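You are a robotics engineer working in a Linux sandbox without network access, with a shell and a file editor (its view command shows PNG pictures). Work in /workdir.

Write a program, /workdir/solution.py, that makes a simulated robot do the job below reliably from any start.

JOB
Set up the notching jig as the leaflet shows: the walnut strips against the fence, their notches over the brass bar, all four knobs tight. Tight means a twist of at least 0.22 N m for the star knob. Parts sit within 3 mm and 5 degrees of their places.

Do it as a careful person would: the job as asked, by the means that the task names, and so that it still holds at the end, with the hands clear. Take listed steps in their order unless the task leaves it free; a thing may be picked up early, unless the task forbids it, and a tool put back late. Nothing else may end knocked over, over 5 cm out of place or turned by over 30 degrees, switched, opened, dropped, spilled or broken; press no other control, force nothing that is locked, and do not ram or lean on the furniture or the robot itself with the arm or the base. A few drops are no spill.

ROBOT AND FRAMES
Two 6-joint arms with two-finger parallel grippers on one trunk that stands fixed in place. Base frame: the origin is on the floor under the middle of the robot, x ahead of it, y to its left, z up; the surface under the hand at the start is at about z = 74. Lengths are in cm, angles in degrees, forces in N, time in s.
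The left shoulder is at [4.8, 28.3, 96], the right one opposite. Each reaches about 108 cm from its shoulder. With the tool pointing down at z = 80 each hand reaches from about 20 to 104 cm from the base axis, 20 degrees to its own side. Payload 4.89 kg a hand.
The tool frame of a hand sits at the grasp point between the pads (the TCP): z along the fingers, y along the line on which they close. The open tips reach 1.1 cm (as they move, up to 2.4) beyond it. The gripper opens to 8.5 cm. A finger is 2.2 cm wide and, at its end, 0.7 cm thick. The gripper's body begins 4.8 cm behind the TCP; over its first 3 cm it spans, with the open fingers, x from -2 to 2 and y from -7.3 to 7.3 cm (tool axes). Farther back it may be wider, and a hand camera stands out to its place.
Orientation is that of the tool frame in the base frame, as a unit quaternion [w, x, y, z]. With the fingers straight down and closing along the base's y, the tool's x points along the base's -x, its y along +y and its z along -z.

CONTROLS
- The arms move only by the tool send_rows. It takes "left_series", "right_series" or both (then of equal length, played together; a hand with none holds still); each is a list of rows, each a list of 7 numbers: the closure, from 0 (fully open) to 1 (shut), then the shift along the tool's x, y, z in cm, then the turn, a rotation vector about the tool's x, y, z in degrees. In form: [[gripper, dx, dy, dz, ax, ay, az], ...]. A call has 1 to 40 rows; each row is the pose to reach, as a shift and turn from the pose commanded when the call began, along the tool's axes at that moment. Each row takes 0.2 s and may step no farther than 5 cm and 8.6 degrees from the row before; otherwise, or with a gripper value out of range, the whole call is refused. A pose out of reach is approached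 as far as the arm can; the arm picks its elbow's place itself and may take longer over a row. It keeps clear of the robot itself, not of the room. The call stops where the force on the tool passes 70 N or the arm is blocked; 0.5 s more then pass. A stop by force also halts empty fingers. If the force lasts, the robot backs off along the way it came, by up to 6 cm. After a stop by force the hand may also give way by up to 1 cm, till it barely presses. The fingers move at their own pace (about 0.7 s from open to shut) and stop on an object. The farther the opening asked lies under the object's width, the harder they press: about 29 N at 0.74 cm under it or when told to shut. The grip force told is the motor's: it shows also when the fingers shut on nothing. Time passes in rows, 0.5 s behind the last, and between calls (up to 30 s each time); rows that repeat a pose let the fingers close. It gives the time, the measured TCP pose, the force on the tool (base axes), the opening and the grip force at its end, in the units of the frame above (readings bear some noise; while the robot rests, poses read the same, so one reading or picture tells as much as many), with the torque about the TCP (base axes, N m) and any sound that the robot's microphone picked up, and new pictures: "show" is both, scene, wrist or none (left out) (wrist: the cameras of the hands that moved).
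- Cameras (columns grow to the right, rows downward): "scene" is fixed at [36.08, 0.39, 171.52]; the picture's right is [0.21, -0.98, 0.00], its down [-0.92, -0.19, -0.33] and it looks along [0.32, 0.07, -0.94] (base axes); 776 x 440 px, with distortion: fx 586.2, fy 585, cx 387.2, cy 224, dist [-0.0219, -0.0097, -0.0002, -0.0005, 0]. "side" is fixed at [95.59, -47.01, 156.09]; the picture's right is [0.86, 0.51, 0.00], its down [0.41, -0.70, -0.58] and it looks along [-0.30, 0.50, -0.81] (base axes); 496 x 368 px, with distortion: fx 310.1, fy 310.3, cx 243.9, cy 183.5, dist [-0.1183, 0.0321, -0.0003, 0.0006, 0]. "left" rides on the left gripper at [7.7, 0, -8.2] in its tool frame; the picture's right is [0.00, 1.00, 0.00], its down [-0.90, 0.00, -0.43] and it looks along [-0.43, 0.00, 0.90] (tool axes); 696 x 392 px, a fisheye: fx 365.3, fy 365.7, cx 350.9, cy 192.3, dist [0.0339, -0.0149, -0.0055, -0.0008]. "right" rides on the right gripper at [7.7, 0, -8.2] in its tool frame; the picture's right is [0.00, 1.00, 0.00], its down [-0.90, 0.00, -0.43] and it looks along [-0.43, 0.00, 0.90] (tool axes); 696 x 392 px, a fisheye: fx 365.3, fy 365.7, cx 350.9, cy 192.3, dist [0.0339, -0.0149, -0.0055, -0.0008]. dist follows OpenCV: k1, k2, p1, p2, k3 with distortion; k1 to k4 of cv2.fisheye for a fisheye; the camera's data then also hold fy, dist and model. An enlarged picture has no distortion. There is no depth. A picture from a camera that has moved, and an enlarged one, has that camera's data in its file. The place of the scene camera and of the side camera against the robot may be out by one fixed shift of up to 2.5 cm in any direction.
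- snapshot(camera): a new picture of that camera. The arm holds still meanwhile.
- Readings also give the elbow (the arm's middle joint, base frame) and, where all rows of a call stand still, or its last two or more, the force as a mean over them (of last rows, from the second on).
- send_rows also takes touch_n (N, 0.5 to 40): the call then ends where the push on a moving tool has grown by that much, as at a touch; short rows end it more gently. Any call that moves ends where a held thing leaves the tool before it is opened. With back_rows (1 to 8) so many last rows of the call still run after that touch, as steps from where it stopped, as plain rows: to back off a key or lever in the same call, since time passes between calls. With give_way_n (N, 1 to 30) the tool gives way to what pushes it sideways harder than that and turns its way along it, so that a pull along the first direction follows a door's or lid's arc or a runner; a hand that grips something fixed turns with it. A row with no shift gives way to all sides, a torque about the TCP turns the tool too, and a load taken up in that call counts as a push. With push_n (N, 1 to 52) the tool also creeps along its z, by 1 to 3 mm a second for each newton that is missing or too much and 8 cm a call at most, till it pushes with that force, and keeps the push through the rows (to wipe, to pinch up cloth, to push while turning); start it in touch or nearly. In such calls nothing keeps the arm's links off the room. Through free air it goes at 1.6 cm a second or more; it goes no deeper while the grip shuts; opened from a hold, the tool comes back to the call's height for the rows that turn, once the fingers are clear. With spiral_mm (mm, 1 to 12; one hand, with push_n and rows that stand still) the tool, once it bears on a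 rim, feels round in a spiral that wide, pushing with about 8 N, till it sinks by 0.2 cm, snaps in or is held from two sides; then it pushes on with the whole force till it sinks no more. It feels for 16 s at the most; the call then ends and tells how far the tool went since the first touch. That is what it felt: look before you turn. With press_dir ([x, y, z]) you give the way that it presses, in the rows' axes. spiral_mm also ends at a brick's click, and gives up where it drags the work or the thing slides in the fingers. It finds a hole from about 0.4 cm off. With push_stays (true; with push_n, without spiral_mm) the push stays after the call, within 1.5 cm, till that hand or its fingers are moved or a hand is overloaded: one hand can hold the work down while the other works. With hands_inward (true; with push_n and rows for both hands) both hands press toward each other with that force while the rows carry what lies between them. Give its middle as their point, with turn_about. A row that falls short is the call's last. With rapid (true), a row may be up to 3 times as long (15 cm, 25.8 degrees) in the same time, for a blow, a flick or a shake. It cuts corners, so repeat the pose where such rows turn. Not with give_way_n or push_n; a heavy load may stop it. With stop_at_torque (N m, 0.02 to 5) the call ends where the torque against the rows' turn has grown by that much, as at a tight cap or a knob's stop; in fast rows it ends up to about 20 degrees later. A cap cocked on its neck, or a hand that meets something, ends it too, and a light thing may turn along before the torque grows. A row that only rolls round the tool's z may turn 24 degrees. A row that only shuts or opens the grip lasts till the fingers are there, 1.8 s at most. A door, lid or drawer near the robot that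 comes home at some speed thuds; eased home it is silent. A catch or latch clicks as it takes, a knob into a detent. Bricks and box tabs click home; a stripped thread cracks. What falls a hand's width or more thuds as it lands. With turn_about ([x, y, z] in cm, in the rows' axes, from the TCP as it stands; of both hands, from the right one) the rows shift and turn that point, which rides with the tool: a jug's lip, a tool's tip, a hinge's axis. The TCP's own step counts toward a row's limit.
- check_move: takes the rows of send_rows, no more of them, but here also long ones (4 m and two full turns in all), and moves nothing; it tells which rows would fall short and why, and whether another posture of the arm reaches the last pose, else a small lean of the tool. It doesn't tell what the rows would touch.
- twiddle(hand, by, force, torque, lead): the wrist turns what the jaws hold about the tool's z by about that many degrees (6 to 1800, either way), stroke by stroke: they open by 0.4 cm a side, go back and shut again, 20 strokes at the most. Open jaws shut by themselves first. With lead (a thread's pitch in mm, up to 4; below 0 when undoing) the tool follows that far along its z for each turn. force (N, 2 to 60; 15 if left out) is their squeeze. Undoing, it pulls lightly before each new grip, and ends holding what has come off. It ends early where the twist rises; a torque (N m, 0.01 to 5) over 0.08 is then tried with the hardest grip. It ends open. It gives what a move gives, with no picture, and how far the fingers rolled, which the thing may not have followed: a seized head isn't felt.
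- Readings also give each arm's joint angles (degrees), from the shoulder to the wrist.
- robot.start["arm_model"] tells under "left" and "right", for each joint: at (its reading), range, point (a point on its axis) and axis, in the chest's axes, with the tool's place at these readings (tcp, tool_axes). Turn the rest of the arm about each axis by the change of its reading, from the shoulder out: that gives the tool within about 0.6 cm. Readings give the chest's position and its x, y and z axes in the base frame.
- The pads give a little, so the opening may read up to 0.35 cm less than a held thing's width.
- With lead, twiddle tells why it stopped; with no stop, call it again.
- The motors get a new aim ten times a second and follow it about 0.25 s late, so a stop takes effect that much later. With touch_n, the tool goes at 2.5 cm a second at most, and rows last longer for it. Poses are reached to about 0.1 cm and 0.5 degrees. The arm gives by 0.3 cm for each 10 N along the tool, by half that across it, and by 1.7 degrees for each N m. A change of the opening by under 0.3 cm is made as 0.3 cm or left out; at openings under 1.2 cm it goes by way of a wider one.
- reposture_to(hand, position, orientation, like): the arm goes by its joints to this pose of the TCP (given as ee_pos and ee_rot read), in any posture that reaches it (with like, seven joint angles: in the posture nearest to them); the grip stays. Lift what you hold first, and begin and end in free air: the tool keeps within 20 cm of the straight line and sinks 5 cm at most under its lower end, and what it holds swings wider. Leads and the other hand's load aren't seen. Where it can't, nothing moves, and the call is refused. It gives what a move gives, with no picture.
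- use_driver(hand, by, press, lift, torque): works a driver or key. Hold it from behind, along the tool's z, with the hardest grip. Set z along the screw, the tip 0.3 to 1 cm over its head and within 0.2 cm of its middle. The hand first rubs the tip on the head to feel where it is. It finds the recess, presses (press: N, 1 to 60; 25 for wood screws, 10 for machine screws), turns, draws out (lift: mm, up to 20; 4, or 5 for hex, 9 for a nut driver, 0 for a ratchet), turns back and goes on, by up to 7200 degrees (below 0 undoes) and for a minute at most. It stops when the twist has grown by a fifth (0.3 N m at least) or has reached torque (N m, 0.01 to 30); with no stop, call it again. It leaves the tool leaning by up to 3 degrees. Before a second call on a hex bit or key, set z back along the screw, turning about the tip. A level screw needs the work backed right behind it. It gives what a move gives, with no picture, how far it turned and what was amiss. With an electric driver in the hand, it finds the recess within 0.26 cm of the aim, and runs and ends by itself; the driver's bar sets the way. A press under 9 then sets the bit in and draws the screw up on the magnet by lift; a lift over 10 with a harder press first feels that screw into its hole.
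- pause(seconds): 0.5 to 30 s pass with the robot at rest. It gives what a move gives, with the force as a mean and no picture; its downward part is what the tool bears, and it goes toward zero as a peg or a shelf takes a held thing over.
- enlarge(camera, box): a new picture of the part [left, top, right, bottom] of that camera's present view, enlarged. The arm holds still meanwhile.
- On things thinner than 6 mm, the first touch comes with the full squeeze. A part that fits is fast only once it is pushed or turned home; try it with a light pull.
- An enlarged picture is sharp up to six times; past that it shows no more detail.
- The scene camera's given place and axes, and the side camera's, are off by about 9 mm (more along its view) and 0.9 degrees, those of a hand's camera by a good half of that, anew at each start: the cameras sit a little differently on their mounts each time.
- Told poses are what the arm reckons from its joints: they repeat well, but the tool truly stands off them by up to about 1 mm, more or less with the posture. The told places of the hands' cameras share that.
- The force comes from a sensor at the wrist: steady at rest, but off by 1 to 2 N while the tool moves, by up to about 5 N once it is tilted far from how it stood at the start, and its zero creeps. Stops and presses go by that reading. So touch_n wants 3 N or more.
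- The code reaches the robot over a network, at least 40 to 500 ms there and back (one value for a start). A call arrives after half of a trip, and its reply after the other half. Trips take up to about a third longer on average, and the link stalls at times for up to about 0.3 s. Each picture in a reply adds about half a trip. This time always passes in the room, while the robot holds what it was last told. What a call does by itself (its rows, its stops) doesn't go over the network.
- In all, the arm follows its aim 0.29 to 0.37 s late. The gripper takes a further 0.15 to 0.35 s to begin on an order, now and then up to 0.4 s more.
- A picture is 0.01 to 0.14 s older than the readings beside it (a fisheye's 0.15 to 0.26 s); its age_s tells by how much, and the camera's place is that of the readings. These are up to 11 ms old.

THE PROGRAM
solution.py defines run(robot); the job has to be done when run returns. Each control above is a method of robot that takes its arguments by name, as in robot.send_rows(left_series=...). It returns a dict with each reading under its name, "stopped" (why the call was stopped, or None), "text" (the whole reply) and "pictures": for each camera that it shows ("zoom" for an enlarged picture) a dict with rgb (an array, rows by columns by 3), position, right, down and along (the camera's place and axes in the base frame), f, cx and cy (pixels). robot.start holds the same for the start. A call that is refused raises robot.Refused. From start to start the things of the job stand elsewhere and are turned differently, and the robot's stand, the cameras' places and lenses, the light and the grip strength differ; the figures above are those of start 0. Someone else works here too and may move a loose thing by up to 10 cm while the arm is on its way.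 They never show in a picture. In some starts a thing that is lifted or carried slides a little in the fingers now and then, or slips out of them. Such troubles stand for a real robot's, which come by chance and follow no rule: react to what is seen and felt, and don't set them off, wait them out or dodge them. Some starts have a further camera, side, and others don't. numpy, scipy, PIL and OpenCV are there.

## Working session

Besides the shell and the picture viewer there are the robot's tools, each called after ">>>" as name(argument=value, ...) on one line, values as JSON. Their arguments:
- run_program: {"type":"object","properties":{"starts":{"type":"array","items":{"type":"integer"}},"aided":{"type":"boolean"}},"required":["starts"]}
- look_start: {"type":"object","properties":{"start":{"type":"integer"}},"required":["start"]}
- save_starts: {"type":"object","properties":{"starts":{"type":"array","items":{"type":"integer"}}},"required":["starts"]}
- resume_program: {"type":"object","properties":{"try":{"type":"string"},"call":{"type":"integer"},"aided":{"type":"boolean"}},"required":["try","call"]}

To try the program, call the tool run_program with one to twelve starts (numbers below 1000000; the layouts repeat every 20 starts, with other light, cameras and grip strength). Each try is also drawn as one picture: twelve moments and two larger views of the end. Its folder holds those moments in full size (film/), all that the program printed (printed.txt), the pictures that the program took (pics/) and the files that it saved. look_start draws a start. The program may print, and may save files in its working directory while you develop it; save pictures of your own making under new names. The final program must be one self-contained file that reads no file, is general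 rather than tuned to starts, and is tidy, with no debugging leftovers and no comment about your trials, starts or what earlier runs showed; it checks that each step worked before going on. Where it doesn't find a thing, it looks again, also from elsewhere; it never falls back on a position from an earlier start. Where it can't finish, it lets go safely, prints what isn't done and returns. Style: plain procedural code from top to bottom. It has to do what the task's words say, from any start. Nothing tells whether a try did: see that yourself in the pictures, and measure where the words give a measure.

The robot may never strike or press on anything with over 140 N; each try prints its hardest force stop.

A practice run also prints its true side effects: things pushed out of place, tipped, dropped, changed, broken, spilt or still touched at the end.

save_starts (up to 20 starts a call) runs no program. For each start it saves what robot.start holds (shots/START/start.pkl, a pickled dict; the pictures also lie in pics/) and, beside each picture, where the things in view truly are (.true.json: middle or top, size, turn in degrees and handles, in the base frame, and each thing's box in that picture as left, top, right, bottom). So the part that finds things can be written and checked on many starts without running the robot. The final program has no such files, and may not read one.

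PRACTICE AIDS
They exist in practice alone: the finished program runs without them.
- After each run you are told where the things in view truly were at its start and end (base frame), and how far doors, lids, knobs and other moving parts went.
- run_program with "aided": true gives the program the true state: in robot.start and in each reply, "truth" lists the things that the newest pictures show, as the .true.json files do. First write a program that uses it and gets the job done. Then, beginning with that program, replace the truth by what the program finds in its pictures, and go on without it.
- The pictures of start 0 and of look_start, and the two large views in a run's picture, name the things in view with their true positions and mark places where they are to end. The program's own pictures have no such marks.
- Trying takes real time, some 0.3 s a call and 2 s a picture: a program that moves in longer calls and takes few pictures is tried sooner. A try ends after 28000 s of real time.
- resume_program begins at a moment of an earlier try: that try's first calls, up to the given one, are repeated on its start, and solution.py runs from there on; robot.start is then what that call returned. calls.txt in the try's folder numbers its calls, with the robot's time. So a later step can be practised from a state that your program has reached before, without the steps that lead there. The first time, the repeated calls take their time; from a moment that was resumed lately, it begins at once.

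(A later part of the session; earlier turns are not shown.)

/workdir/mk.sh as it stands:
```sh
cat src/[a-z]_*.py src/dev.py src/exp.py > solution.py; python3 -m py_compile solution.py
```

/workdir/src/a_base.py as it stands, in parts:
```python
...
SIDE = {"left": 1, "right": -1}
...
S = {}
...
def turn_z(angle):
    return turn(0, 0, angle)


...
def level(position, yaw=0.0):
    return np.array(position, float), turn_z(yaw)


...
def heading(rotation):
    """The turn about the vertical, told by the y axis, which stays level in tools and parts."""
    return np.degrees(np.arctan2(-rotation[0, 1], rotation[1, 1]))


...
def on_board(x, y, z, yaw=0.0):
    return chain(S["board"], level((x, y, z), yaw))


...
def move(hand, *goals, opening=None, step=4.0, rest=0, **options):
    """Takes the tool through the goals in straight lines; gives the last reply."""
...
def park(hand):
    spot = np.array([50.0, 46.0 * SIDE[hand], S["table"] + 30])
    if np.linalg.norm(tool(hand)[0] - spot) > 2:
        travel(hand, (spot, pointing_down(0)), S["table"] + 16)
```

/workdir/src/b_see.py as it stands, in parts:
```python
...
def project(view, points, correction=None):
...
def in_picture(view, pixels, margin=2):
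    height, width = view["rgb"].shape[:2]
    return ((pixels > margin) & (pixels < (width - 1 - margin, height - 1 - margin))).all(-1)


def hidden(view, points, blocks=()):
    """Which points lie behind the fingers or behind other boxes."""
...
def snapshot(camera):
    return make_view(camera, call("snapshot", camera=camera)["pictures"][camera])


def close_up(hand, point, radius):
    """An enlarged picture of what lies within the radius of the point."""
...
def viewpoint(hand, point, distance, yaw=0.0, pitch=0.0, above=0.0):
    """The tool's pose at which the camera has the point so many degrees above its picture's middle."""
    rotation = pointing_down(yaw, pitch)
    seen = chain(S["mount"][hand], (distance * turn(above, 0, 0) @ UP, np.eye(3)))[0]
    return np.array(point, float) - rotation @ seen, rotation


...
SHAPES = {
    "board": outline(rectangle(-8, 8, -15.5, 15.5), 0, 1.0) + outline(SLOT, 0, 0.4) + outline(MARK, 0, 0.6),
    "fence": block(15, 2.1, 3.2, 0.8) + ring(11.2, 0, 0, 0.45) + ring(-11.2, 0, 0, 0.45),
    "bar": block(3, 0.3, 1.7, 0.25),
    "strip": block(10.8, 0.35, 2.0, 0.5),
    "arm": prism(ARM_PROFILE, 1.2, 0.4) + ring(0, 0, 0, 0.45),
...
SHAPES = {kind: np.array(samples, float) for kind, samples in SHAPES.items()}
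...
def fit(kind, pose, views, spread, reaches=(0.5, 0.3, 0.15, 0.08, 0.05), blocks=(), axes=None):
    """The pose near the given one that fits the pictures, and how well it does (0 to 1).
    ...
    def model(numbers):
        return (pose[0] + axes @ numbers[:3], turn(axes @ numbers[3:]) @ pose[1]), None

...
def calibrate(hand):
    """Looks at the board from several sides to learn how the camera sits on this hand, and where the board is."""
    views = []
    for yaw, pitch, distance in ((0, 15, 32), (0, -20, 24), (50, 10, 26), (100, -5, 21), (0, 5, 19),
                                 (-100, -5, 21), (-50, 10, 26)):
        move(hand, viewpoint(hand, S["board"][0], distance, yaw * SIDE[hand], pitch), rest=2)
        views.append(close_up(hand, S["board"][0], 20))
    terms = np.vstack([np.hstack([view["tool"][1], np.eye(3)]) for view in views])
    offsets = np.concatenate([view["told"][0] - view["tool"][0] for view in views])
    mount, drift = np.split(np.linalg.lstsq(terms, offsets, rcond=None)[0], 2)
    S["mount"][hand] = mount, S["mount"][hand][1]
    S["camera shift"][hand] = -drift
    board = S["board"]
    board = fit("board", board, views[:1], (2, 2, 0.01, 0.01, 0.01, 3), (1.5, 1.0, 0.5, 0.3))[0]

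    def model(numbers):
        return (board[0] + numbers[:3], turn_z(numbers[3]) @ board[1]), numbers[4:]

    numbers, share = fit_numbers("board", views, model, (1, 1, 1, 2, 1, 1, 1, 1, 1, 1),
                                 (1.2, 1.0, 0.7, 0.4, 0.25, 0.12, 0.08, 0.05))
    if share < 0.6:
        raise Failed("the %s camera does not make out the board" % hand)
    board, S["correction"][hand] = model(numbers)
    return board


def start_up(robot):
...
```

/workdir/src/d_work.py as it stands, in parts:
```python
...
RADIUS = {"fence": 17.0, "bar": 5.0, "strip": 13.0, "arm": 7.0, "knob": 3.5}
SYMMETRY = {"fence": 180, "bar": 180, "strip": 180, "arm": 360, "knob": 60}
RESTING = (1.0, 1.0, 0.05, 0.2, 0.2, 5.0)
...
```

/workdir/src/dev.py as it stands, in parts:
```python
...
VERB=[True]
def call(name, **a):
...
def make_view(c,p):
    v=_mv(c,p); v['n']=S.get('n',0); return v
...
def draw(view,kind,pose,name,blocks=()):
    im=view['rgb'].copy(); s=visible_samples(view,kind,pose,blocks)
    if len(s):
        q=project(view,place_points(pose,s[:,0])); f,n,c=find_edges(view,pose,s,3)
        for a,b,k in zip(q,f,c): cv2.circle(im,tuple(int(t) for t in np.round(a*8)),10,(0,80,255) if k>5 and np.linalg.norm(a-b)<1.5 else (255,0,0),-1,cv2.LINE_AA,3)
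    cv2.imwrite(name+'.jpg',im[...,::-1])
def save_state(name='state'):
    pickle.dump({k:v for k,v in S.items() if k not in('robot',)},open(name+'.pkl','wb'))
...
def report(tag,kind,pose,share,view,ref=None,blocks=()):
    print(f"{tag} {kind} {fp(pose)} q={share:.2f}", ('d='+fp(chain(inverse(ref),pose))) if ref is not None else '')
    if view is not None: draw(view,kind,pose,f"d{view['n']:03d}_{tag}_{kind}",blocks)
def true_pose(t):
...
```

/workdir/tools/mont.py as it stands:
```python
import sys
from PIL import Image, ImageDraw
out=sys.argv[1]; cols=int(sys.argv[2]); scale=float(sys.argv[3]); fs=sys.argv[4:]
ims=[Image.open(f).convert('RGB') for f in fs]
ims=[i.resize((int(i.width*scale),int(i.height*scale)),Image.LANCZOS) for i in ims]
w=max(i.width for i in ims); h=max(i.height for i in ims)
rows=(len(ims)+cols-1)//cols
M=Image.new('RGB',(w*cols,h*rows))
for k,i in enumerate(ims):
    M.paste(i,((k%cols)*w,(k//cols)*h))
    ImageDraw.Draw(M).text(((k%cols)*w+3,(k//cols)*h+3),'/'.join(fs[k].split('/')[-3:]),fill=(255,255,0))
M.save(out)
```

View /tmp/m1.png

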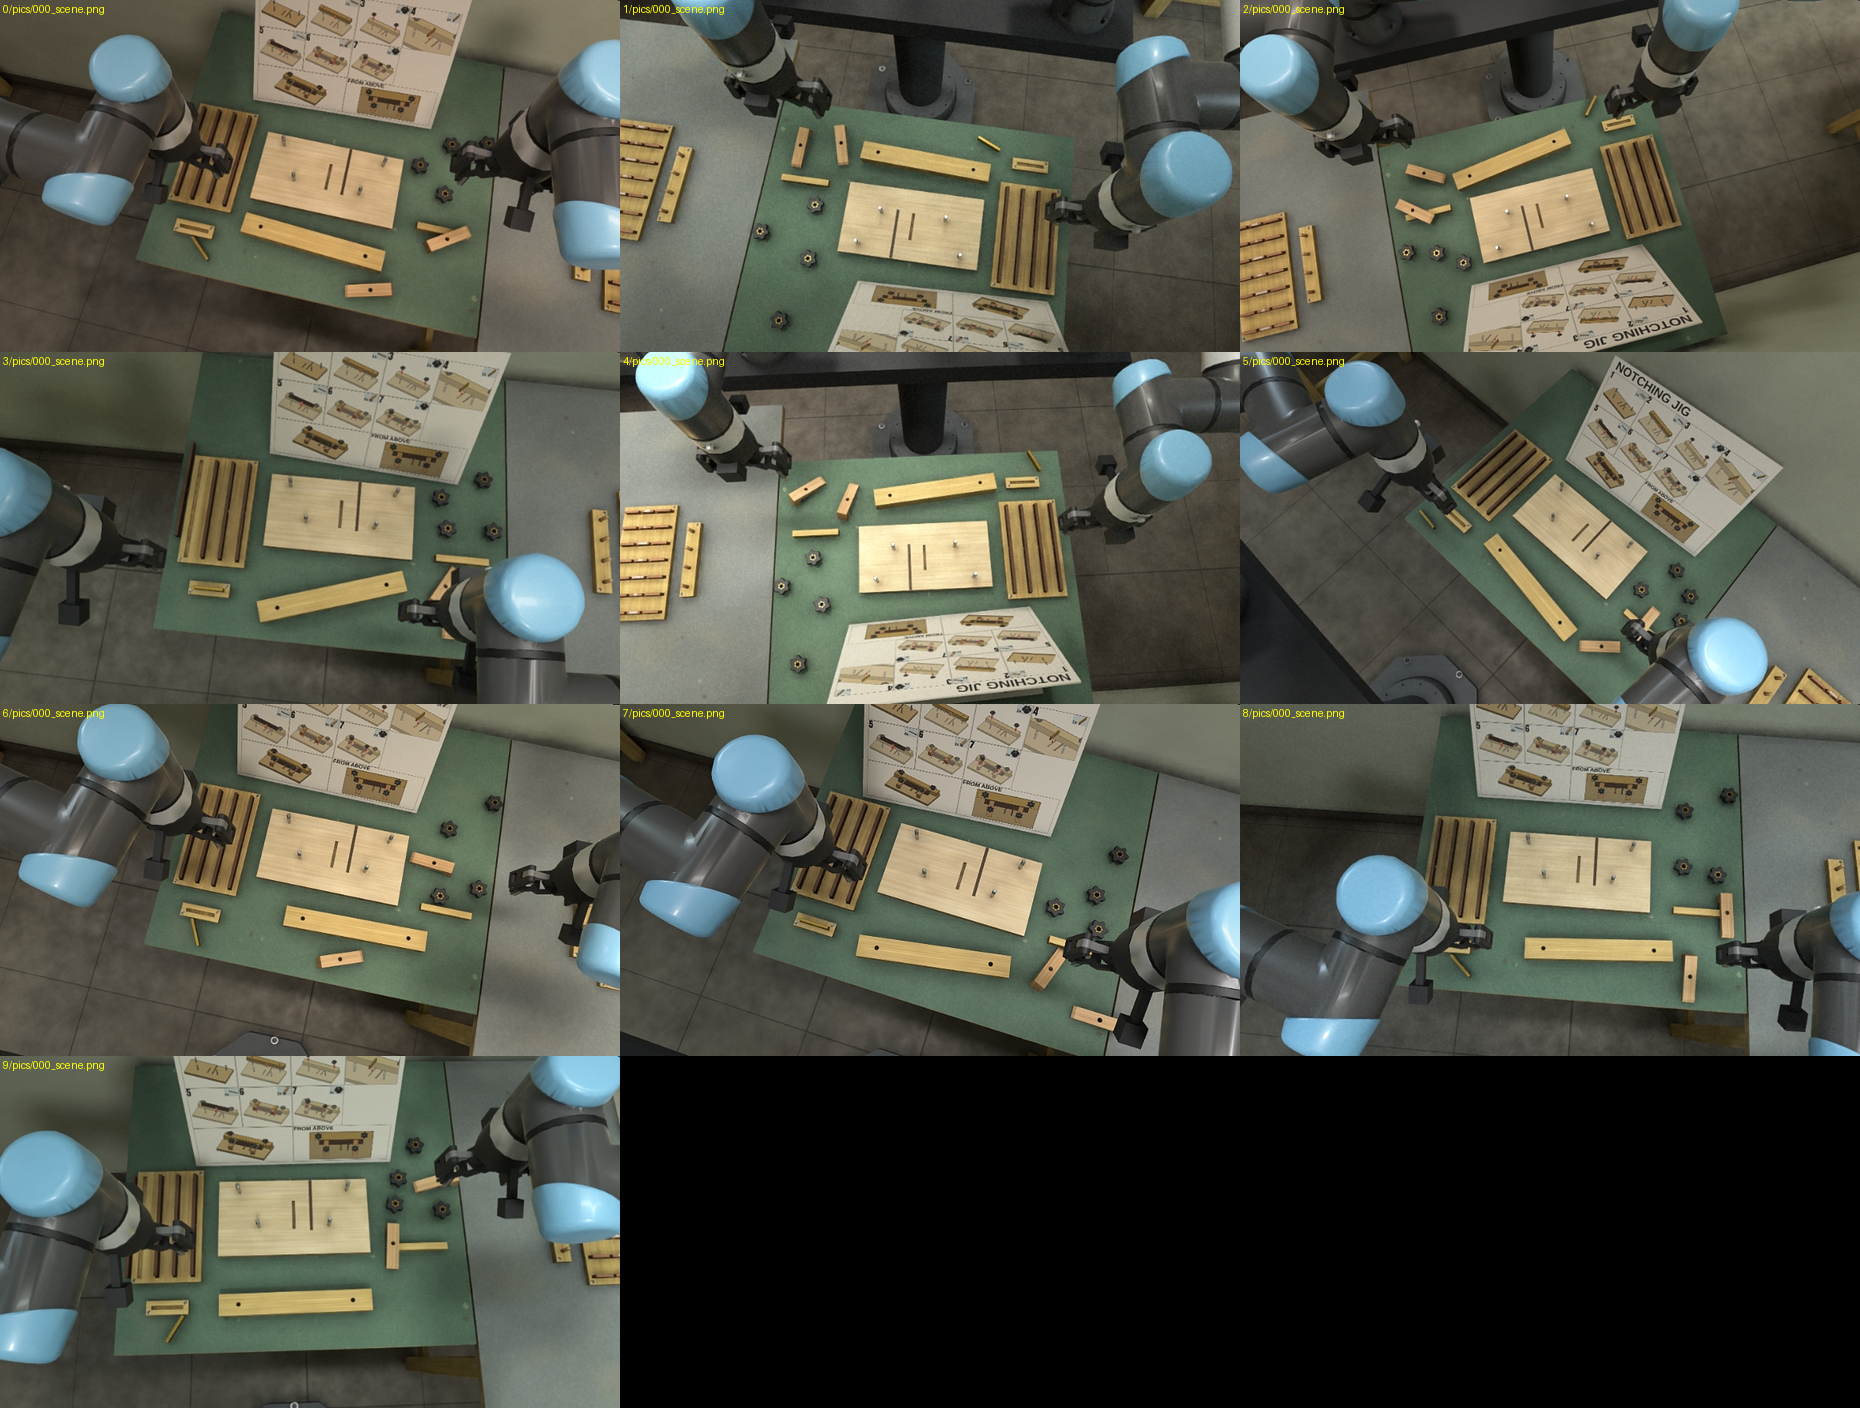

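View /tmp/m2.png

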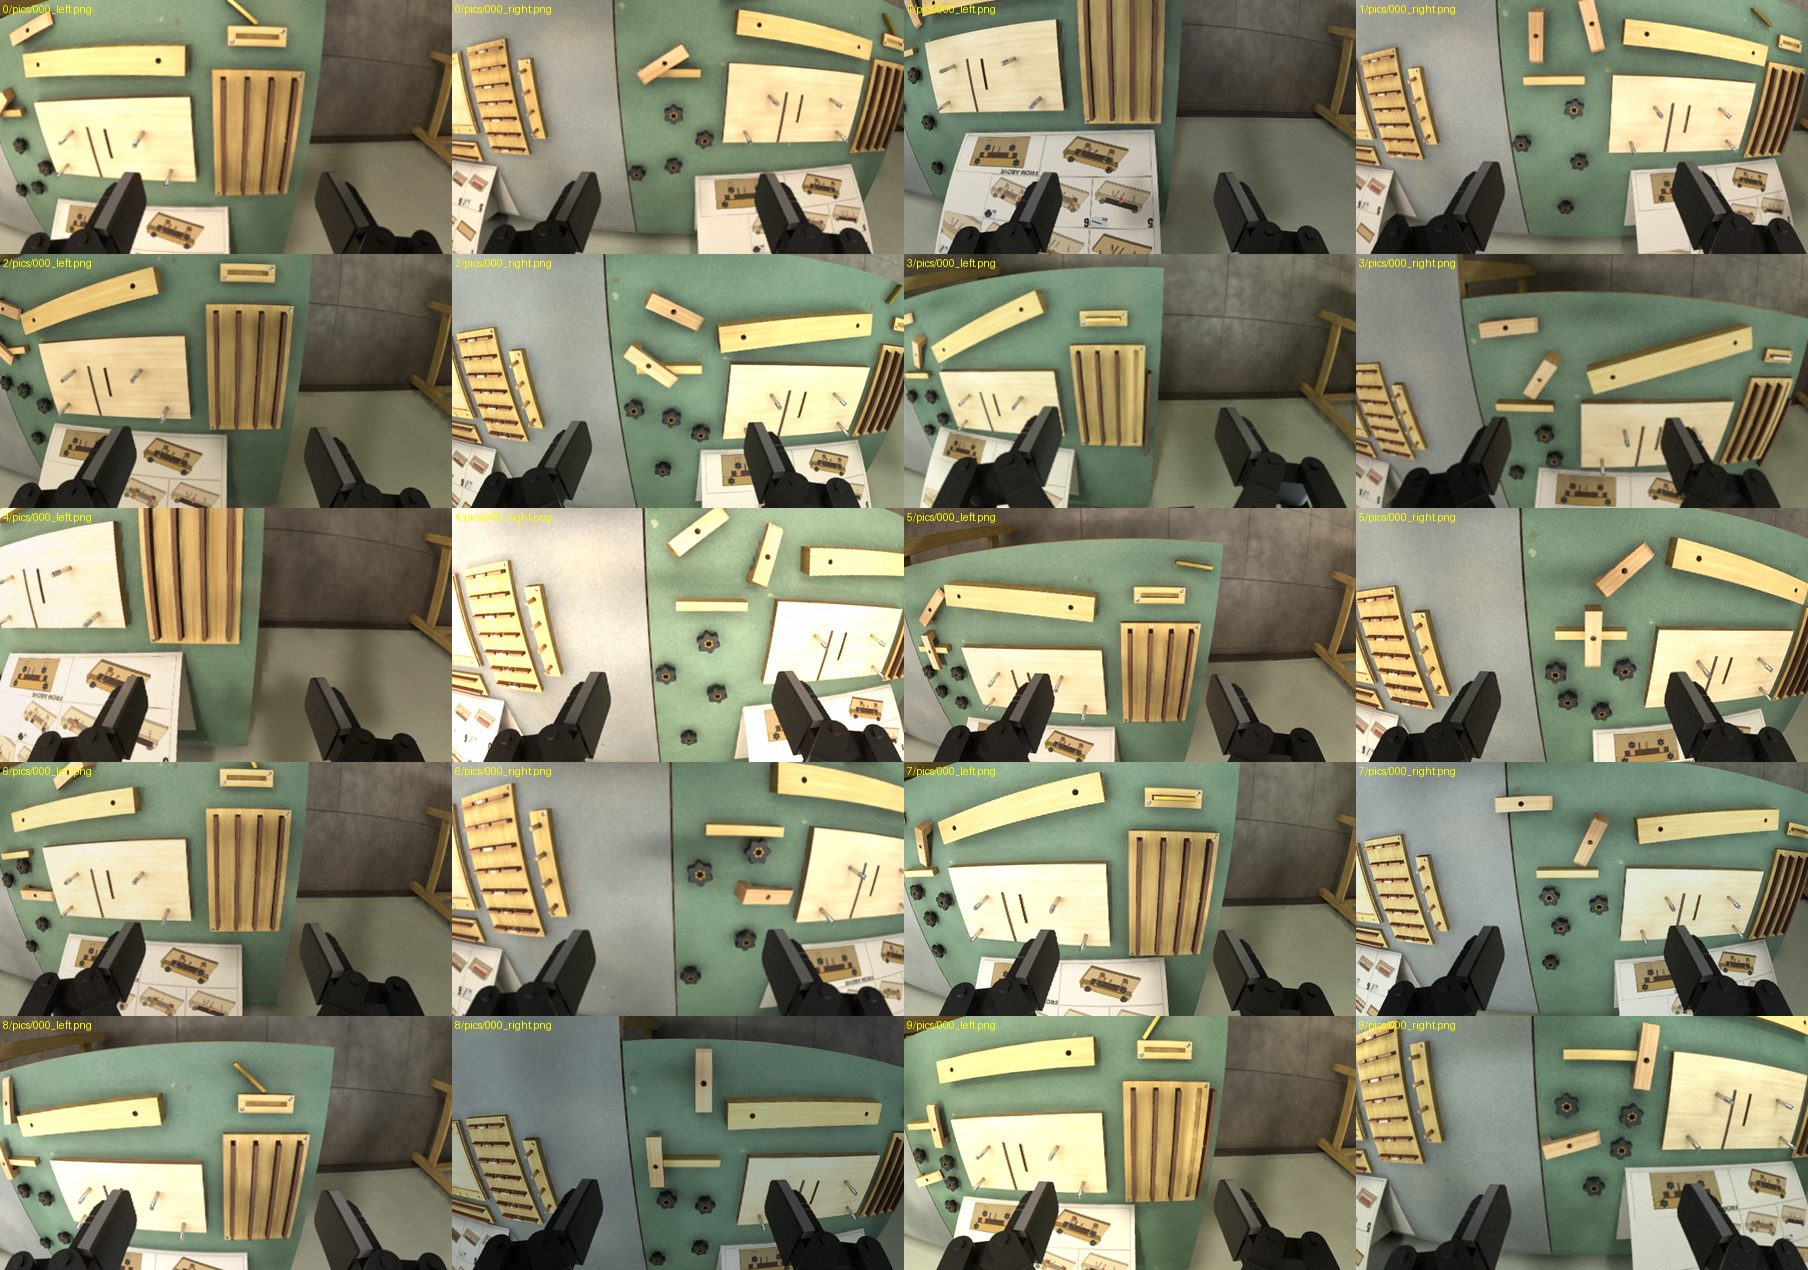

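```bash
cd /workdir && cat > src/c_find.py <<'EOF'


# ---------------------------------------------------------------- searching pictures

def plan_view(view, middle, size, cell):
    """A level square round the middle as seen from straight above: its points, their colours, and which are seen."""
    steps = np.arange(-size, size, cell)
    points = middle + np.stack(np.meshgrid(steps, steps, [0.0], indexing="ij"), -1)[:, :, 0]
    pixels = project(view, points)
    seen = in_picture(view, pixels) & ~hidden(view, points)
    return points, cv2.remap(view["smooth"], pixels.astype(np.float32), None, cv2.INTER_LINEAR), seen


def edge_maps(colours, seen, cell):
    """For edges that run in each of 18 directions: how clearly one passes through each cell."""
    shades = cv2.GaussianBlur(np.log(colours + 25), (0, 0), 0.7)
    gx, gy = (np.gradient(shades, axis=axis) for axis in (0, 1))
    xx, xy, yy = ((a * b).sum(-1) for a, b in ((gx, gx), (gx, gy), (gy, gy)))
    strength = np.sqrt(xx + yy) + 1e-6
    clear = seen * np.minimum(strength / 0.08, 1) * (strength / cv2.dilate(strength, np.ones((5, 5)))) ** 0.7
    return [(clear * ((xx * s * s - 2 * xy * s * c + yy * c * c) / strength ** 2) ** 6).astype(np.float32)
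            for c, s in ((np.cos(angle), np.sin(angle)) for angle in np.radians(np.arange(0, 180, 10)))]


def search(kind, view, middle, size, count=6):
    """The level poses at the middle's height whose top outline agrees best with the picture, with their scores."""
    samples = SHAPES[kind][np.abs(SHAPES[kind][:, 0, 2]) < 0.01]
    samples = samples[np.linspace(0, len(samples) - 1, min(70, len(samples))).astype(int)]
    radius = np.linalg.norm(samples[:, 0], axis=1).max()
    cell = CELL[kind]
    margin = int(radius / cell) + 2
    points, colours, seen = plan_view(view, middle, size + margin * cell, cell)
    maps, inner = edge_maps(colours, seen, cell), len(points) - 2 * margin
    best, yaws = np.zeros((2, inner, inner), np.float32)
    for yaw in np.arange(0, SYMMETRY[kind], min(6, np.degrees(1.5 * cell / radius))):
        turned, score = samples[:, :2] @ turn_z(yaw).T, np.zeros_like(best)
        for (i, j), way in zip(np.round(turned[:, 0, :2] / cell).astype(int) + margin,
                               np.round(np.degrees(np.arctan2(turned[:, 1, 1], turned[:, 1, 0])) / 10).astype(int)):
            score += maps[way % 18][i:i + inner, j:j + inner]
        yaws[score > best] = yaw
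        best = np.maximum(best, score)
    found = []
    for _ in range(count):
        i, j = np.unravel_index(np.argmax(best), best.shape)
        found.append((best[i, j] / len(samples), level(points[i + margin, j + margin], yaws[i, j])))
        cv2.circle(best, (int(j), int(i)), int(1.5 / cell), 0, -1)
    return found


CELL = {"board": 0.3, "fence": 0.2, "bar": 0.1, "strip": 0.12, "arm": 0.15, "knob": 0.12}
EOF
sed -i 's/^SYMMETRY = {"fence": 180,/SYMMETRY = {"board": 360, "fence": 180,/' src/d_work.py
cat > tools/off.py <<'EOF'
import sys,pickle,json,glob,time,types
src=''.join(open(f).read() for f in sorted(glob.glob('/workdir/src/[a-z]_*.py')))+open('/workdir/src/dev.py').read()
exec(compile(src,'all','exec'),globals())
def load_shot(s):
    st=pickle.load(open(f'/workdir/shots/{s}/start.pkl','rb'))
    seen={}
    for f in glob.glob(f'/workdir/shots/{s}/pics/*.true.json'):
        for t in json.load(open(f))['things']: seen[(t['name'],tuple(t['centre']))]=t
    start_up(types.SimpleNamespace(start=st))
    return st,[true_pose(t) for t in seen.values()]
EOF
cat > /tmp/t1.py <<'EOF'
exec(open('/workdir/tools/off.py').read())
for s in range(10):
    st,tr=load_shot(s)
    b=[p for k,p in tr if k=='board'][0]
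    for cam,pic in st['pictures'].items():
        v=make_view(cam,pic); t=time.time()
        f=search('board',v,np.array([68,0,76.]),30,3)
        p,q=fit('board',f[0][1],[v],(2,2,.01,.01,.01,3),(1.0,.6,.3,.15))
        print(s,cam,[round(float(a),2) for a,_ in f],p[0]-b[0],round(heading(p[1])-heading(b[1]),1),round(q,2),round(time.time()-t,1))
EOF
python3 /tmp/t1.py
```

```text
0 scene [0.8, 0.53, 0.49] [ 0.21  0.53 -0.  ] -0.8 1.0 0.2
0 right [0.88, 0.58, 0.52] [ 0.6  -0.48 -0.  ] -0.4 1.0 0.4
0 left [0.71, 0.51, 0.51] [-0.12 -0.74  0.  ] -0.1 0.6 0.3
0 side [0.87, 0.58, 0.57] [ 1.06 -0.21  0.  ] -0.3 1.0 0.2
1 scene [0.86, 0.58, 0.52] [ 0.89 -1.24  0.  ] 0.8 1.0 0.2
1 right [0.9, 0.6, 0.53] [-0.59  0.28  0.  ] -0.1 0.99 0.3
1 left [0.75, 0.54, 0.52] [ 0.56  1.04 -0.  ] 0.1 0.63 0.3
1 side [0.71, 0.52, 0.51] [0.47 1.75 0.  ] -0.2 0.63 0.2
2 scene [0.83, 0.57, 0.52] [ 1.5  -0.96  0.  ] -1.2 0.63 0.2
2 right [0.65, 0.51, 0.49] [-0.23 -1.23 -0.  ] 0.1 0.61 0.3
2 left [0.75, 0.52, 0.51] [ 0.04 -1.14  0.  ] -0.1 0.6 0.3
2 side [0.49, 0.47, 0.47] [-9.53 27.39  0.  ] -90.4 0.83 0.2
3 scene [0.86, 0.59, 0.52] [1.36 0.56 0.  ] 0.2 0.66 0.3
3 right [0.66, 0.51, 0.46] [-0.34 -0.39 -0.  ] -0.4 0.62 0.3
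3 left [0.66, 0.5, 0.45] [-1.46  1.46 -0.  ] -0.6 0.72 0.3
3 side [0.8, 0.57, 0.54] [0.96 0.16 0.  ] -0.1 0.99 0.2
4 scene [0.82, 0.58, 0.52] [-0.45 -1.77  0.  ] -0.7 0.63 0.4
4 right [0.76, 0.5, 0.44] [-0.61  0.82  0.  ] 0.0 0.97 0.3
4 left [0.73, 0.52, 0.5] [-0.34 -0.18  0.  ] -0.7 0.99 0.4
4 side [0.61, 0.57, 0.51] [ 2.55 -3.67  0.  ] 0.6 0.87 0.3
5 scene [0.87, 0.61, 0.55] [-0.9   0.91  0.  ] -0.5 0.84 0.2
5 right [0.72, 0.54, 0.47] [-0.15 -0.3   0.  ] -0.1 0.97 0.3
5 left [0.49, 0.46, 0.46] [-0.48 15.77 -0.  ] -179.4 0.41 0.3
5 side [0.64, 0.51, 0.5] [ 1.02 -3.27  0.  ] -1.2 0.55 0.2
6 scene [0.79, 0.57, 0.51] [1.65 0.03 0.  ] -0.5 0.6 0.2
6 right [0.65, 0.5, 0.4] [-0.38  0.92  0.  ] -0.5 0.62 0.3
6 left [0.72, 0.51, 0.51] [-0.33  0.14 -0.  ] -0.2 0.65 0.3
6 side [0.7, 0.51, 0.5] [-0.37 -2.12  0.  ] -0.1 0.94 0.2
7 scene [0.82, 0.58, 0.47] [-1.44 -1.23  0.  ] -0.7 0.82 0.2
7 right [0.73, 0.51, 0.49] [-0.45 -0.12 -0.  ] 0.1 0.99 0.3
7 left [0.72, 0.52, 0.49] [ 0.07  0.62 -0.  ] -0.3 0.7 0.3
7 side [0.84, 0.61, 0.58] [ 0.7  -0.89  0.  ] -0.2 0.98 0.2
8 scene [0.84, 0.58, 0.5] [ 2.28 -1.58  0.  ] -0.4 0.62 0.2
8 right [0.54, 0.43, 0.42] [-0.52  0.57  0.  ] -0.3 0.7 0.3
8 left [0.47, 0.45, 0.43] [ 0.3  15.58 -0.  ] 180.0 0.62 0.3
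8 side [0.79, 0.53, 0.49] [ 2.39 -1.44  0.  ] -0.9 0.77 0.2
9 scene [0.76, 0.58, 0.46] [1.29 0.98 0.  ] -0.1 0.62 0.2
9 right [0.82, 0.57, 0.54] [-0.44  0.59  0.  ] -0.1 0.99 0.3
9 left [0.72, 0.52, 0.49] [-0.11  0.26 -0.  ] 0.4 0.87 0.3
9 side [0.73, 0.55, 0.5] [-0.06 -2.92  0.  ] -0.0 0.62 0.2
```

```bash
cd /workdir && cat > /tmp/t1.py <<'EOF'
exec(open('/workdir/tools/off.py').read())
for s in range(10):
    st,tr=load_shot(s)
    b=[p for k,p in tr if k=='board'][0]
    for cam,pic in st['pictures'].items():
        if cam=='side': continue
        v=make_view(cam,pic); t=time.time()
        f=search('board',v,np.array([68,0,76.]),30,3)
        p,q=fit('board',f[0][1],[v],(2,2,2,.5,.5,3),(.4,.3,.2,.15))
        print(s,cam,[round(float(a),2) for a,_ in f],p[0]-b[0],round(heading(p[1])-heading(b[1]),1),round(q,2),round(time.time()-t,1))
        if cam=='scene': draw(v,'board',p,f'/tmp/b{s}')
EOF
python3 /tmp/t1.py;  python3 tools/mont.py /tmp/m1.png 2 1.2 /tmp/b[2368].jpg
```

```text
0 scene [0.8, 0.53, 0.49] [ 0.52  0.54 -0.92] -0.8 1.0 0.5
0 right [0.88, 0.58, 0.52] [ 0.64 -0.43 -0.13] -0.4 0.99 0.5
0 left [0.71, 0.51, 0.51] [-0.44 -0.07  0.91] -0.2 0.99 0.3
1 scene [0.86, 0.58, 0.52] [ 1.01 -1.17  0.83] 0.9 1.0 0.2
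1 right [0.9, 0.6, 0.53] [-0.67  0.19  0.22] -0.0 0.99 0.3
1 left [0.75, 0.54, 0.52] [ 0.6   0.5  -0.66] 0.2 0.99 0.3
2 scene [0.83, 0.57, 0.52] [ 1.71 -0.94  2.09] -0.7 1.0 0.2
2 right [0.65, 0.51, 0.49] [ 0.02 -0.9  -0.59] -0.1 0.98 0.3
2 left [0.75, 0.52, 0.51] [-0.18 -0.57  0.82] -0.1 0.99 0.3
3 scene [0.86, 0.59, 0.52] [0.94 0.65 1.52] 0.3 1.0 0.2
3 right [0.66, 0.51, 0.46] [ 0.19 -0.13 -0.78] -0.4 0.96 0.3
3 left [0.66, 0.5, 0.45] [-0.95  0.48 -1.19] -0.4 0.98 0.3
4 scene [0.82, 0.58, 0.52] [ 0.01 -1.74  2.13] -0.2 1.0 0.2
4 right [0.76, 0.5, 0.44] [-0.68  0.69  0.17] 0.2 0.99 0.3
4 left [0.73, 0.52, 0.5] [-0.33 -0.25 -0.06] -0.7 1.0 0.3
5 scene [0.87, 0.61, 0.55] [-1.3   0.72  1.39] -0.4 1.0 0.2
5 right [0.72, 0.54, 0.47] [-0.2  -0.4   0.14] -0.2 0.99 0.4
5 left [0.49, 0.46, 0.46] [ 0.18 15.73 -0.84] -179.9 0.61 0.3
6 scene [0.79, 0.57, 0.51] [1.11 0.08 2.29] -0.5 1.0 0.2
6 right [0.65, 0.5, 0.4] [-0.75 -0.02  0.83] 0.7 0.98 0.3
6 left [0.72, 0.51, 0.51] [-0.11 -0.3  -0.66] -0.1 1.0 0.3
7 scene [0.82, 0.58, 0.47] [-1.76 -1.23  1.1 ] -0.7 1.0 0.2
7 right [0.73, 0.51, 0.49] [-0.35 -0.01 -0.24] 0.0 1.0 0.3
7 left [0.72, 0.52, 0.49] [ 0.28  0.3  -0.5 ] -0.2 0.98 0.3
8 scene [0.84, 0.58, 0.5] [ 1.75 -1.5   1.63] 0.1 1.0 0.3
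8 right [0.54, 0.43, 0.42] [-0.79  0.29  0.41] 0.0 0.98 0.4
8 left [0.47, 0.45, 0.43] [-0.54 15.08  1.44] -179.8 0.56 0.3
9 scene [0.76, 0.58, 0.46] [0.63 0.99 2.86] -0.1 1.0 0.2
9 right [0.82, 0.57, 0.54] [-0.49  0.45  0.19] -0.2 0.99 0.3
9 left [0.72, 0.52, 0.49] [ 0.02  0.08 -0.3 ] 0.4 0.98 0.3
```

```bash
cd /workdir && grep -n "" runs/010_start0/printed.txt | sed -n '20,60p;112,165p' | cut -c1-260
```

```text
20:  #33 58.2 send r  p[54.91  3.18 80.39] y86.6 l0.4 F[-0.1 -0.2  0.7] T[0.02, 0.01, 0.01] g5.83/0.0 
21:  #34 60.2 send r {'touch_n': 5} p[54.92  3.03 76.92] y86.6 l0.3 F[0.1 0.1 1. ] T[-0.04, 0.04, 0.01] g5.79/0.0 
22:  #35 62.3 send r  p[54.93  3.05 76.94] y86.6 l0.5 F[-0.8 -0.2  0.5] T[0.16, -0.08, 0.01] g4.2/28.6 
23:  #36 63.4 send r  p[54.9   3.02 78.91] y86.6 l0.5 F[ 0.   0.3 -2.4] T[-0.06, 0.01, 0.0] g4.2/28.4 
24:  #37 67.1 send r  p[75.07  2.84 84.11] y89.7 l0.5 F[ 0.   0.2 -1.1] T[-0.05, 0.02, 0.01] g4.2/29.0 
25:board board [69.51  2.84 75.99] y-0.29 t[ 0. -0.] q=0.98 d=[ 0.04  0.01 -0.  ] y-0.24 t[-0. -0.]
26:  #40 70.5 send l  p[78.23 23.74 91.99] y-0.3 l0.1 F[ 0.4 -0.3  0.2] T[0.04, 0.04, -0.01] g8.51/0.1 
27:held fence [75.05  2.85 84.33] y89.60 t[0.03 0.25] q=0.99 d=[ 0.03  0.02 -0.02] y0.02 t[0.16 0.17]
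28:  #42 71.8 send r  p[75.18  2.76 84.04] y90.2 l0.4 F[ 0.1  0.2 -1.8] T[-0.05, 0.03, -0.01] g4.2/28.6 
29:  #43 72.9 send r  p[75.1   2.75 84.1 ] y89.7 l0.4 F[ 0.  -0.2 -2.2] T[0.02, 0.01, 0.01] g4.2/27.8 
30:  #44 73.9 send r  p[75.19  2.76 84.13] y89.7 l0.4 F[-0.1  0.  -1.7] T[0.0, -0.01, 0.0] g4.2/28.2 
31:  #45 75.0 send r  p[75.08  2.78 84.08] y89.7 l0.4 F[ 0.1  0.4 -1.6] T[-0.06, 0.03, -0.01] g4.2/28.2 
32:  #46 77.7 send l  p[ 49.95  45.97 103.98] y0.3 l0.4 F[ 0.4 -0.2 -0.4] T[0.0, 0.05, 0.0] g8.51/0.0 
33:  #47 82.0 send r {'touch_n': 10} p[75.12  2.8  78.93] y89.7 l0.2 F[-0.4 -0.7  3.8] T[0.02, 0.11, 0.01] g4.2/28.6 
34:lowered  [ 0.04  0.02 -0.06] y-0.11 t[-0.05 -0.15] q=0.00 
35:  #48 84.0 send r  p[75.11  2.8  78.94] y89.7 l0.2 F[-0.2 -0.1  0.5] T[-0.01, 0.0, 0.0] g5.64/0.0 
36:  #49 85.5 send r  p[75.14  2.78 85.78] y89.7 l0.2 F[-0.4 -0.2 -0.8] T[0.0, -0.06, 0.0] g5.64/0.1 
37:STEP 1 after call 49
38:  #50 89.0 send r  p[ 84.96 -22.54  84.47] y-0.1 l10.1 F[-0.1  0.6 -0.1] T[-0.1, 0.01, 0.01] g8.51/0.1 
39:look knob [ 83.53 -22.69  76.36] y-16.78 t[0.   0.01] q=0.93 
40:  #52 91.4 send r  p[ 83.56 -22.69  79.65] y-16.6 l0.1 F[0.1 0.1 0.4] T[-0.04, 0.02, 0.01] g5.04/0.0 
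41:  #53 93.1 send r {'touch_n': 5} p[ 83.51 -22.7   77.37] y-16.6 l0.1 F[ 0.  -0.4  0.9] T[0.05, 0.01, 0.01] g5.04/0.0 
42:  #54 94.6 send r  p[ 83.51 -22.7   77.37] y-16.6 l0.0 F[0.  0.  0.8] T[-0.02, 0.0, 0.01] g3.44/28.5 
43:  #55 95.6 send r  p[ 83.49 -22.69  79.37] y-16.6 l0.1 F[-0.2  0.1 -0.6] T[-0.03, -0.01, -0.01] g3.44/28.5 
44:  #56 100.7 send r  p[75.22 14.01 84.65] y15.1 l0.4 F[-0.4 -0.1  0.5] T[0.02, -0.04, 0.0] g3.44/29.2 
45:board board [69.33  2.83 75.99] y-0.11 t[-0. -0.] q=0.98 d=[-0.18 -0.01 -0.  ] y0.18 t[-0. -0.]
46:held knob [75.32 14.01 83.52] y14.82 t[0.31 0.1 ] q=0.97 d=[ 0.07 -0.05 -0.12] y-0.02 t[-0.01  0.25]
47:  #59 102.1 send r  p[74.88 14.05 84.64] y14.9 l0.3 F[ 0.5 -0.1  0. ] T[-0.01, 0.09, 0.0] g3.44/28.7 
48:  #60 103.2 send r  p[74.87 14.03 84.63] y15.1 l0.4 F[ 0.  -0.3  0. ] T[0.01, 0.03, -0.02] g3.44/29.1 
49:  #61 104.2 send r  p[74.86 14.03 84.6 ] y15.1 l0.8 F[ 0.2 -0.2  0.3] T[0.02, 0.07, -0.01] g3.44/28.0 
50:  #62 105.3 send r  p[74.75 14.   84.6 ] y15.1 l0.4 F[ 0.2 -0.2 -0.4] T[0.02, 0.04, -0.02] g3.44/28.8 
51:  #63 106.9 send r {'touch_n': 4} p[74.79 14.01 83.99] y15.1 l0.4 F[0.6 0.1 0.9] T[-0.01, 0.07, 0.0] g3.44/29.2 stopped in row 5 (right hand): the force on the tool changed by as much as was asked; the commanded pose now lies on the row's line, as far along
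52:lowered  [-0.06  0.    1.28] y-0.07 t[0.32 0.1 ] q=0.00 
53:  #64 108.7 send r {'stop_at_torque': 0.12} p[74.78 14.01 83.99] y-104.7 l0.3 F[0.2 0.  0.6] T[-0.04, 0.01, -0.02] g3.44/28.6 
54:  #65 110.2 send r  p[74.78 14.03 83.89] y-104.8 l0.3 F[ 0.  -0.1  0.3] T[0.0, 0.02, -0.01] g4.67/0.0 
55:  #66 113.1 send r  p[74.97 14.01 84.19] y135.5 l0.6 F[2.3 0.5 4.3] T[0.05, -0.19, -0.01] g4.77/2.1 
56:  #67 114.6 send r  p[74.73 13.93 85.29] y135.7 l0.7 F[-4.8 -5.  24.2] T[-0.11, 0.08, -0.02] g0.76/28.7 
57:  #68 115.9 send r {'stop_at_torque': 0.12} p[75.   13.77 85.28] y90.4 l0.3 F[ 0.2  0.  -0.2] T[-0.02, 0.04, 0.02] g0.0/22.9 stopped in row 3 (right hand): the torque grew by the amount asked; the commanded pose is now the measured one
58:  #69 117.6 send r  p[75.01 13.75 85.45] y90.3 l0.3 F[0.3 0.  0.1] T[0.0, 0.06, 0.0] g4.71/0.1 
59:  #70 119.5 send r  p[74.97 13.87 85.42] y-154.3 l0.6 F[-0.4  0.2  0.5] T[-0.04, -0.05, 0.0] g4.71/0.0 right hand out of reach, approached as far as the arm can: row 6 (row 6: joint 6 at its end (1 is at the shoulder); short by 0.1 cm and 4.0 degrees)
60:  #71 121.3 send r  p[74.97 13.9  85.45] y-154.2 l0.6 F[-0.3  0.2  0.3] T[-0.03, -0.03, -0.01] g0.0/23.5 
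112:  #120 188.5 send r  p[ 49.88 -45.97 104.  ] y-0.1 l0.1 F[0.4 0.4 0.3] T[-0.08, 0.08, -0.01] g4.96/0.1 
113:  #121 191.0 send l  p[49.99 25.81 83.66] y-0.0 l9.9 F[0.  1.2 0.6] T[-0.19, 0.0, 0.03] g8.51/0.0 
114:look bar [48.72 25.8  75.64] y-130.59 t[0.11 0.  ] q=0.74 
115:  #123 194.2 send l  p[48.67 25.87 79.07] y49.3 l0.3 F[-0.2 -0.2  0.5] T[0.03, -0.04, -0.02] g1.84/0.2 
116:  #124 195.7 send l {'touch_n': 5} p[48.8  25.78 77.34] y49.3 l0.4 F[-0.2  0.1  1.2] T[-0.01, -0.04, 0.0] g1.84/0.0 
117:  #125 197.2 send l  p[48.8  25.78 77.31] y49.3 l0.4 F[-0.3  0.1  1. ] T[-0.04, -0.05, -0.01] g0.61/28.0 
118:  #126 198.4 send l  p[48.79 25.8  79.32] y49.3 l0.4 F[ 0.   0.  -0.8] T[-0.01, -0.01, -0.01] g0.61/27.6 
119:  #127 203.1 send l  p[70.03  2.79 82.79] y-0.2 l0.0 F[-0.5  0.2  0.4] T[-0.04, -0.09, 0.0] g0.61/27.7 
120:board board [69.47  2.83 75.98] y-0.20 t[-0. -0.] q=1.00 d=[-0.07 -0.01 -0.  ] y0.20 t[-0. -0.]
121:held bar [70.06  2.81 81.01] y-0.07 t[0.36 0.16] q=0.88 d=[ 0.08 -0.07 -0.11] y0.03 t[ 0.12 -0.05]
122:  #130 204.5 send l  p[69.8   2.84 82.93] y-0.2 l0.5 F[0.  0.4 0.1] T[-0.06, 0.0, -0.01] g0.61/27.6 
123:  #131 208.2 send l {'touch_n': 8} p[69.89  2.88 78.52] y-0.2 l0.5 F[0.  0.  1.5] T[0.02, 0.01, 0.0] g0.61/27.5 
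124:lowered  [ 0.05  0.06 -0.24] y0.12 t[-0.09  0.05] q=0.00 
125:  #132 209.6 send l  p[69.88  2.88 78.52] y-0.2 l0.5 F[0.  0.  0.2] T[0.0, -0.02, 0.0] g1.81/0.1 
126:  #133 211.1 send l  p[69.84  2.88 85.92] y-0.2 l0.5 F[-0.2  0.1 -0.2] T[-0.01, -0.04, -0.01] g1.81/0.1 
127:STEP 4 after call 133
128:  #134 213.6 send l  p[69.57 34.24 89.79] y-0.3 l9.9 F[ 0.2  0.1 -0.4] T[-0.03, 0.0, -0.02] g8.51/0.0 
129:look strip [69.53 34.03 76.72] y0.00 t[ 0. -0.] q=0.95 
130:  #136 215.4 send l  p[65.5  33.99 80.21] y0.2 l0.3 F[-0.1  0.1  0.5] T[-0.02, -0.02, 0.0] g1.88/0.0 
131:  #137 217.1 send l {'touch_n': 5} p[65.54 34.   78.13] y0.2 l0.4 F[-0.4  0.1  0.5] T[-0.03, -0.07, 0.0] g1.84/0.1 
132:  #138 218.5 send l  p[65.56 34.09 78.14] y-0.2 l0.2 F[-0.1  2.8  0.2] T[0.02, -0.02, 0.08] g0.72/28.9 
133:  #139 220.0 send l  p[65.52 34.06 80.13] y-0.3 l0.4 F[-0.6  0.5 -0.8] T[-0.08, -0.08, -0.04] g0.72/28.9 
134:  #140 224.4 send l  p[69.28  6.8  81.7 ] y-90.0 l0.1 F[-0.3  0.6  0. ] T[-0.08, -0.07, -0.01] g0.68/28.7 
135:board board [69.47  2.83 75.98] y-0.42 t[-0. -0.] q=0.90 d=[ 0.01 -0.   -0.  ] y-0.22 t[-0.  0.]
136:held strip [69.28  2.77 80.14] y-90.02 t[0.28 0.31] q=0.96 d=[ 0.05  0.03 -0.14] y-0.25 t[0.08 0.35]
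137:  #143 225.8 send l  p[69.13  6.87 81.78] y-90.5 l0.4 F[-0.2  0.1 -0.1] T[-0.03, -0.05, 0.0] g0.68/29.3 
138:  #144 226.9 send l  p[69.12  6.88 81.77] y-90.5 l0.4 F[-0.3 -0.1  0.1] T[-0.01, -0.06, -0.01] g0.68/28.5 
139:  #145 228.0 send l  p[69.07  6.85 81.88] y-90.5 l0.5 F[ 0.   0.1 -0.1] T[0.0, -0.02, 0.0] g0.68/28.7 
140:  #146 229.0 send l  p[69.15  6.9  81.79] y-90.5 l0.5 F[-0.1  0.4  0. ] T[-0.05, -0.02, -0.02] g0.68/28.8 
141:  #147 231.9 send l {'touch_n': 5} p[69.13  6.88 79.44] y-90.5 l0.5 F[-0.2  0.1  0.4] T[0.04, 0.0, 0.01] g0.68/28.8 stopped in row 9 (left hand): the force on the tool changed by as much as was asked; the commanded pose now lies on the row's line, as far a
142:lowered  [-0.01  0.01 -0.07] y-0.09 t[-0.13 -0.09] q=0.00 
143:  #148 233.4 send l  p[69.13  6.88 79.44] y-90.5 l0.5 F[0.1 0.1 0. ] T[-0.02, 0.0, 0.0] g1.27/0.1 
144:  #149 234.9 send l  p[69.1   6.89 86.  ] y-90.5 l0.5 F[-0.3  0.1 -0.5] T[-0.01, -0.07, -0.01] g1.27/0.0 
145:  #150 238.5 send l  p[67.07  2.83 78.2 ] y-0.3 l0.4 F[-0.1  0.3  0.3] T[-0.06, -0.05, -0.03] g5.0/0.1 
146:  #151 242.6 send l {'touch_n': 3} p[71.26  2.8  78.26] y-0.2 l0.3 F[-1.4  0.5 -0.4] T[-0.09, -0.13, 0.0] g5.0/0.0 stopped in row 15 (left hand): the force on the tool changed by as much as was asked; the commanded pose now lies on the row's line, as far a
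147:pushed  [ 1.79 -0.01  2.28] y0.19 t[ -0.   179.89] q=0.00 
148:  #152 244.3 send l  p[70.64  2.89 86.05] y-0.3 l0.4 F[-0.3  0.4 -0.4] T[-0.08, -0.06, -0.02] g5.0/0.1 
149:STEP 5 after call 152
150:  #153 246.8 send l  p[69.54 30.65 89.84] y-0.3 l9.9 F[-0.6  0.7 -0.8] T[-0.13, -0.07, 0.01] g8.47/0.0 
151:look strip [69.49 30.46 76.73] y-0.03 t[ 0.   -0.03] q=0.99 
152:  #155 248.6 send l  p[65.52 30.46 80.1 ] y0.3 l0.3 F[-0.3  0.   0.4] T[0.0, -0.06, 0.0] g1.88/0.1 
153:  #156 250.1 send l {'touch_n': 5} p[65.46 30.47 78.23] y-0.2 l0.3 F[ 0.   0.1 -0.3] T[-0.03, -0.02, 0.0] g1.88/0.0 
154:  #157 251.6 send l  p[65.47 30.49 78.23] y-0.1 l0.2 F[-0.2  1.4 -0.3] T[-0.02, -0.07, 0.05] g0.72/28.4 
155:  #158 252.8 send l  p[65.49 30.47 80.16] y-0.2 l0.3 F[-0.4  0.6 -0.8] T[-0.1, -0.08, -0.03] g0.72/28.7 
156:  #159 257.3 send l  p[69.09  6.8  81.85] y-90.4 l0.3 F[-0.4 -0.2 -0.7] T[0.03, -0.1, 0.03] g0.68/29.0 
157:board board [69.43  2.83 75.98] y-0.39 t[-0. -0.] q=0.90 d=[-0.04 -0.    0.  ] y0.02 t[0. 0.]
158:held strip [69.03  2.71 80.2 ] y-90.38 t[-0.    0.21] q=0.94 d=[ 0.06 -0.   -0.16] y-0.05 t[0.12 0.36]
159:  #162 258.6 send l  p[69.06  6.91 81.86] y-90.4 l0.3 F[-0.2 -0.3 -0.4] T[0.03, -0.06, 0.01] g0.68/29.0 
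160:  #163 259.7 send l  p[69.06  6.91 81.96] y-90.4 l0.3 F[-0.5 -0.2 -0.6] T[0.03, -0.1, -0.01] g0.68/29.1 
161:  #164 262.5 send l {'touch_n': 5} p[69.11  6.94 79.53] y-90.4 l0.4 F[-0.4  0.8  1.5] T[0.0, -0.11, 0.01] g0.68/28.9 stopped in row 9 (left hand): the force on the tool changed by as much as was asked; the commanded pose now lies on the row's line, as far 
162:lowered  [-0.02  0.02 -0.09] y0.02 t[0.16 0.05] q=0.00 
163:  #165 263.8 send l  p[69.1   6.94 79.52] y-90.4 l0.4 F[-0.6  0.6  0. ] T[-0.1, -0.11, 0.01] g1.27/0.1 
164:  #166 265.2 send l  p[69.12  6.94 86.  ] y-90.4 l0.4 F[-0.6  0.6 -0.6] T[-0.11, -0.1, 0.0] g1.27/0.0 
165:  #167 268.9 send l  p[66.98  2.88 78.27] y-0.7 l0.3 F[-0.5  0.3  0.1] T[-0.06, -0.08, 0.01] g5.0/0.0 
```

```bash
cd /workdir && python3 - <<'EOF'
s=open('src/b_see.py').read()
old=s[s.index('    views = []\n    for yaw, pitch, distance'):s.index('    terms = np.vstack')]
new='''    views = []
    for yaw, pitch, distance in ((0, 15, 34), (0, -20, 24), (50, 10, 26), (100, -5, 21), (0, 5, 19),
                                 (-100, -5, 21), (-50, 10, 26)):
        move(hand, viewpoint(hand, S["board"][0], distance, yaw * SIDE[hand], pitch), rest=2)
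        views.append(close_up(hand, S["board"][0], 20))
        if len(views) == 1:
            S["board"] = search("board", views[0], S["board"][0], 14)[0][1]
'''
s=s.replace(old,new)
s=s.replace('''    board = fit("board", board, views[:1], (2, 2, 0.01, 0.01, 0.01, 3), (1.5, 1.0, 0.5, 0.3))[0]
''','')
s=s.replace('''    board, S["correction"][hand] = model(numbers)
''','''    board, S["correction"][hand] = model(numbers)
    report("calibrated", "board", board, share, views[0])
''')
open('src/b_see.py','w').write(s)
EOF
cat > src/exp.py <<'EOF'
def run(robot):
    start_up(robot); VERB[0]=False
    best=[]
    for cam,pic in robot.start['pictures'].items():
        v=make_view(cam,pic)
        p=search('board',v,np.array([68,0,76.]),30,1)[0][1]
        best.append((fit('board',p,[v],(2,2,2,.5,.5,3),(.4,.3,.2,.15))[1],cam,p))
    S['board']=max(best,key=lambda t:t[0])[2]
    views=[]
    def survey(hand,spots):
        for x,y in spots:
            p=on_board(x,y,0)[0]
            r=move(hand,viewpoint(hand,p,34,0,10,5),rest=2)
            if 'reach' in r['text']: print(r['text'][-300:])
            views.append((p,snapshot(hand),close_up(hand,p,20)))
    park('right')
    bl=calibrate('left'); S['board']=bl
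    survey('left',[(0,26),(-20,28)])
    park('left')
    br=calibrate('right')
    d=bl[0]-br[0]; S['shift']['right']=d; S['camera shift']['right']=S['camera shift']['right']+d
    S['board']=bl; print('shift',d,S['correction'])
    survey('right',[(-16,0),(-12,-26),(12,-28)])
    park('right'); call('snapshot',camera='scene')
    S['views']=views; S['truth0']=robot.start['truth']
    for _,a,b in views: a.pop('smooth'); b.pop('smooth')
    save_state('survey')
EOF
sh mk.sh
```

```text
(no output)
```

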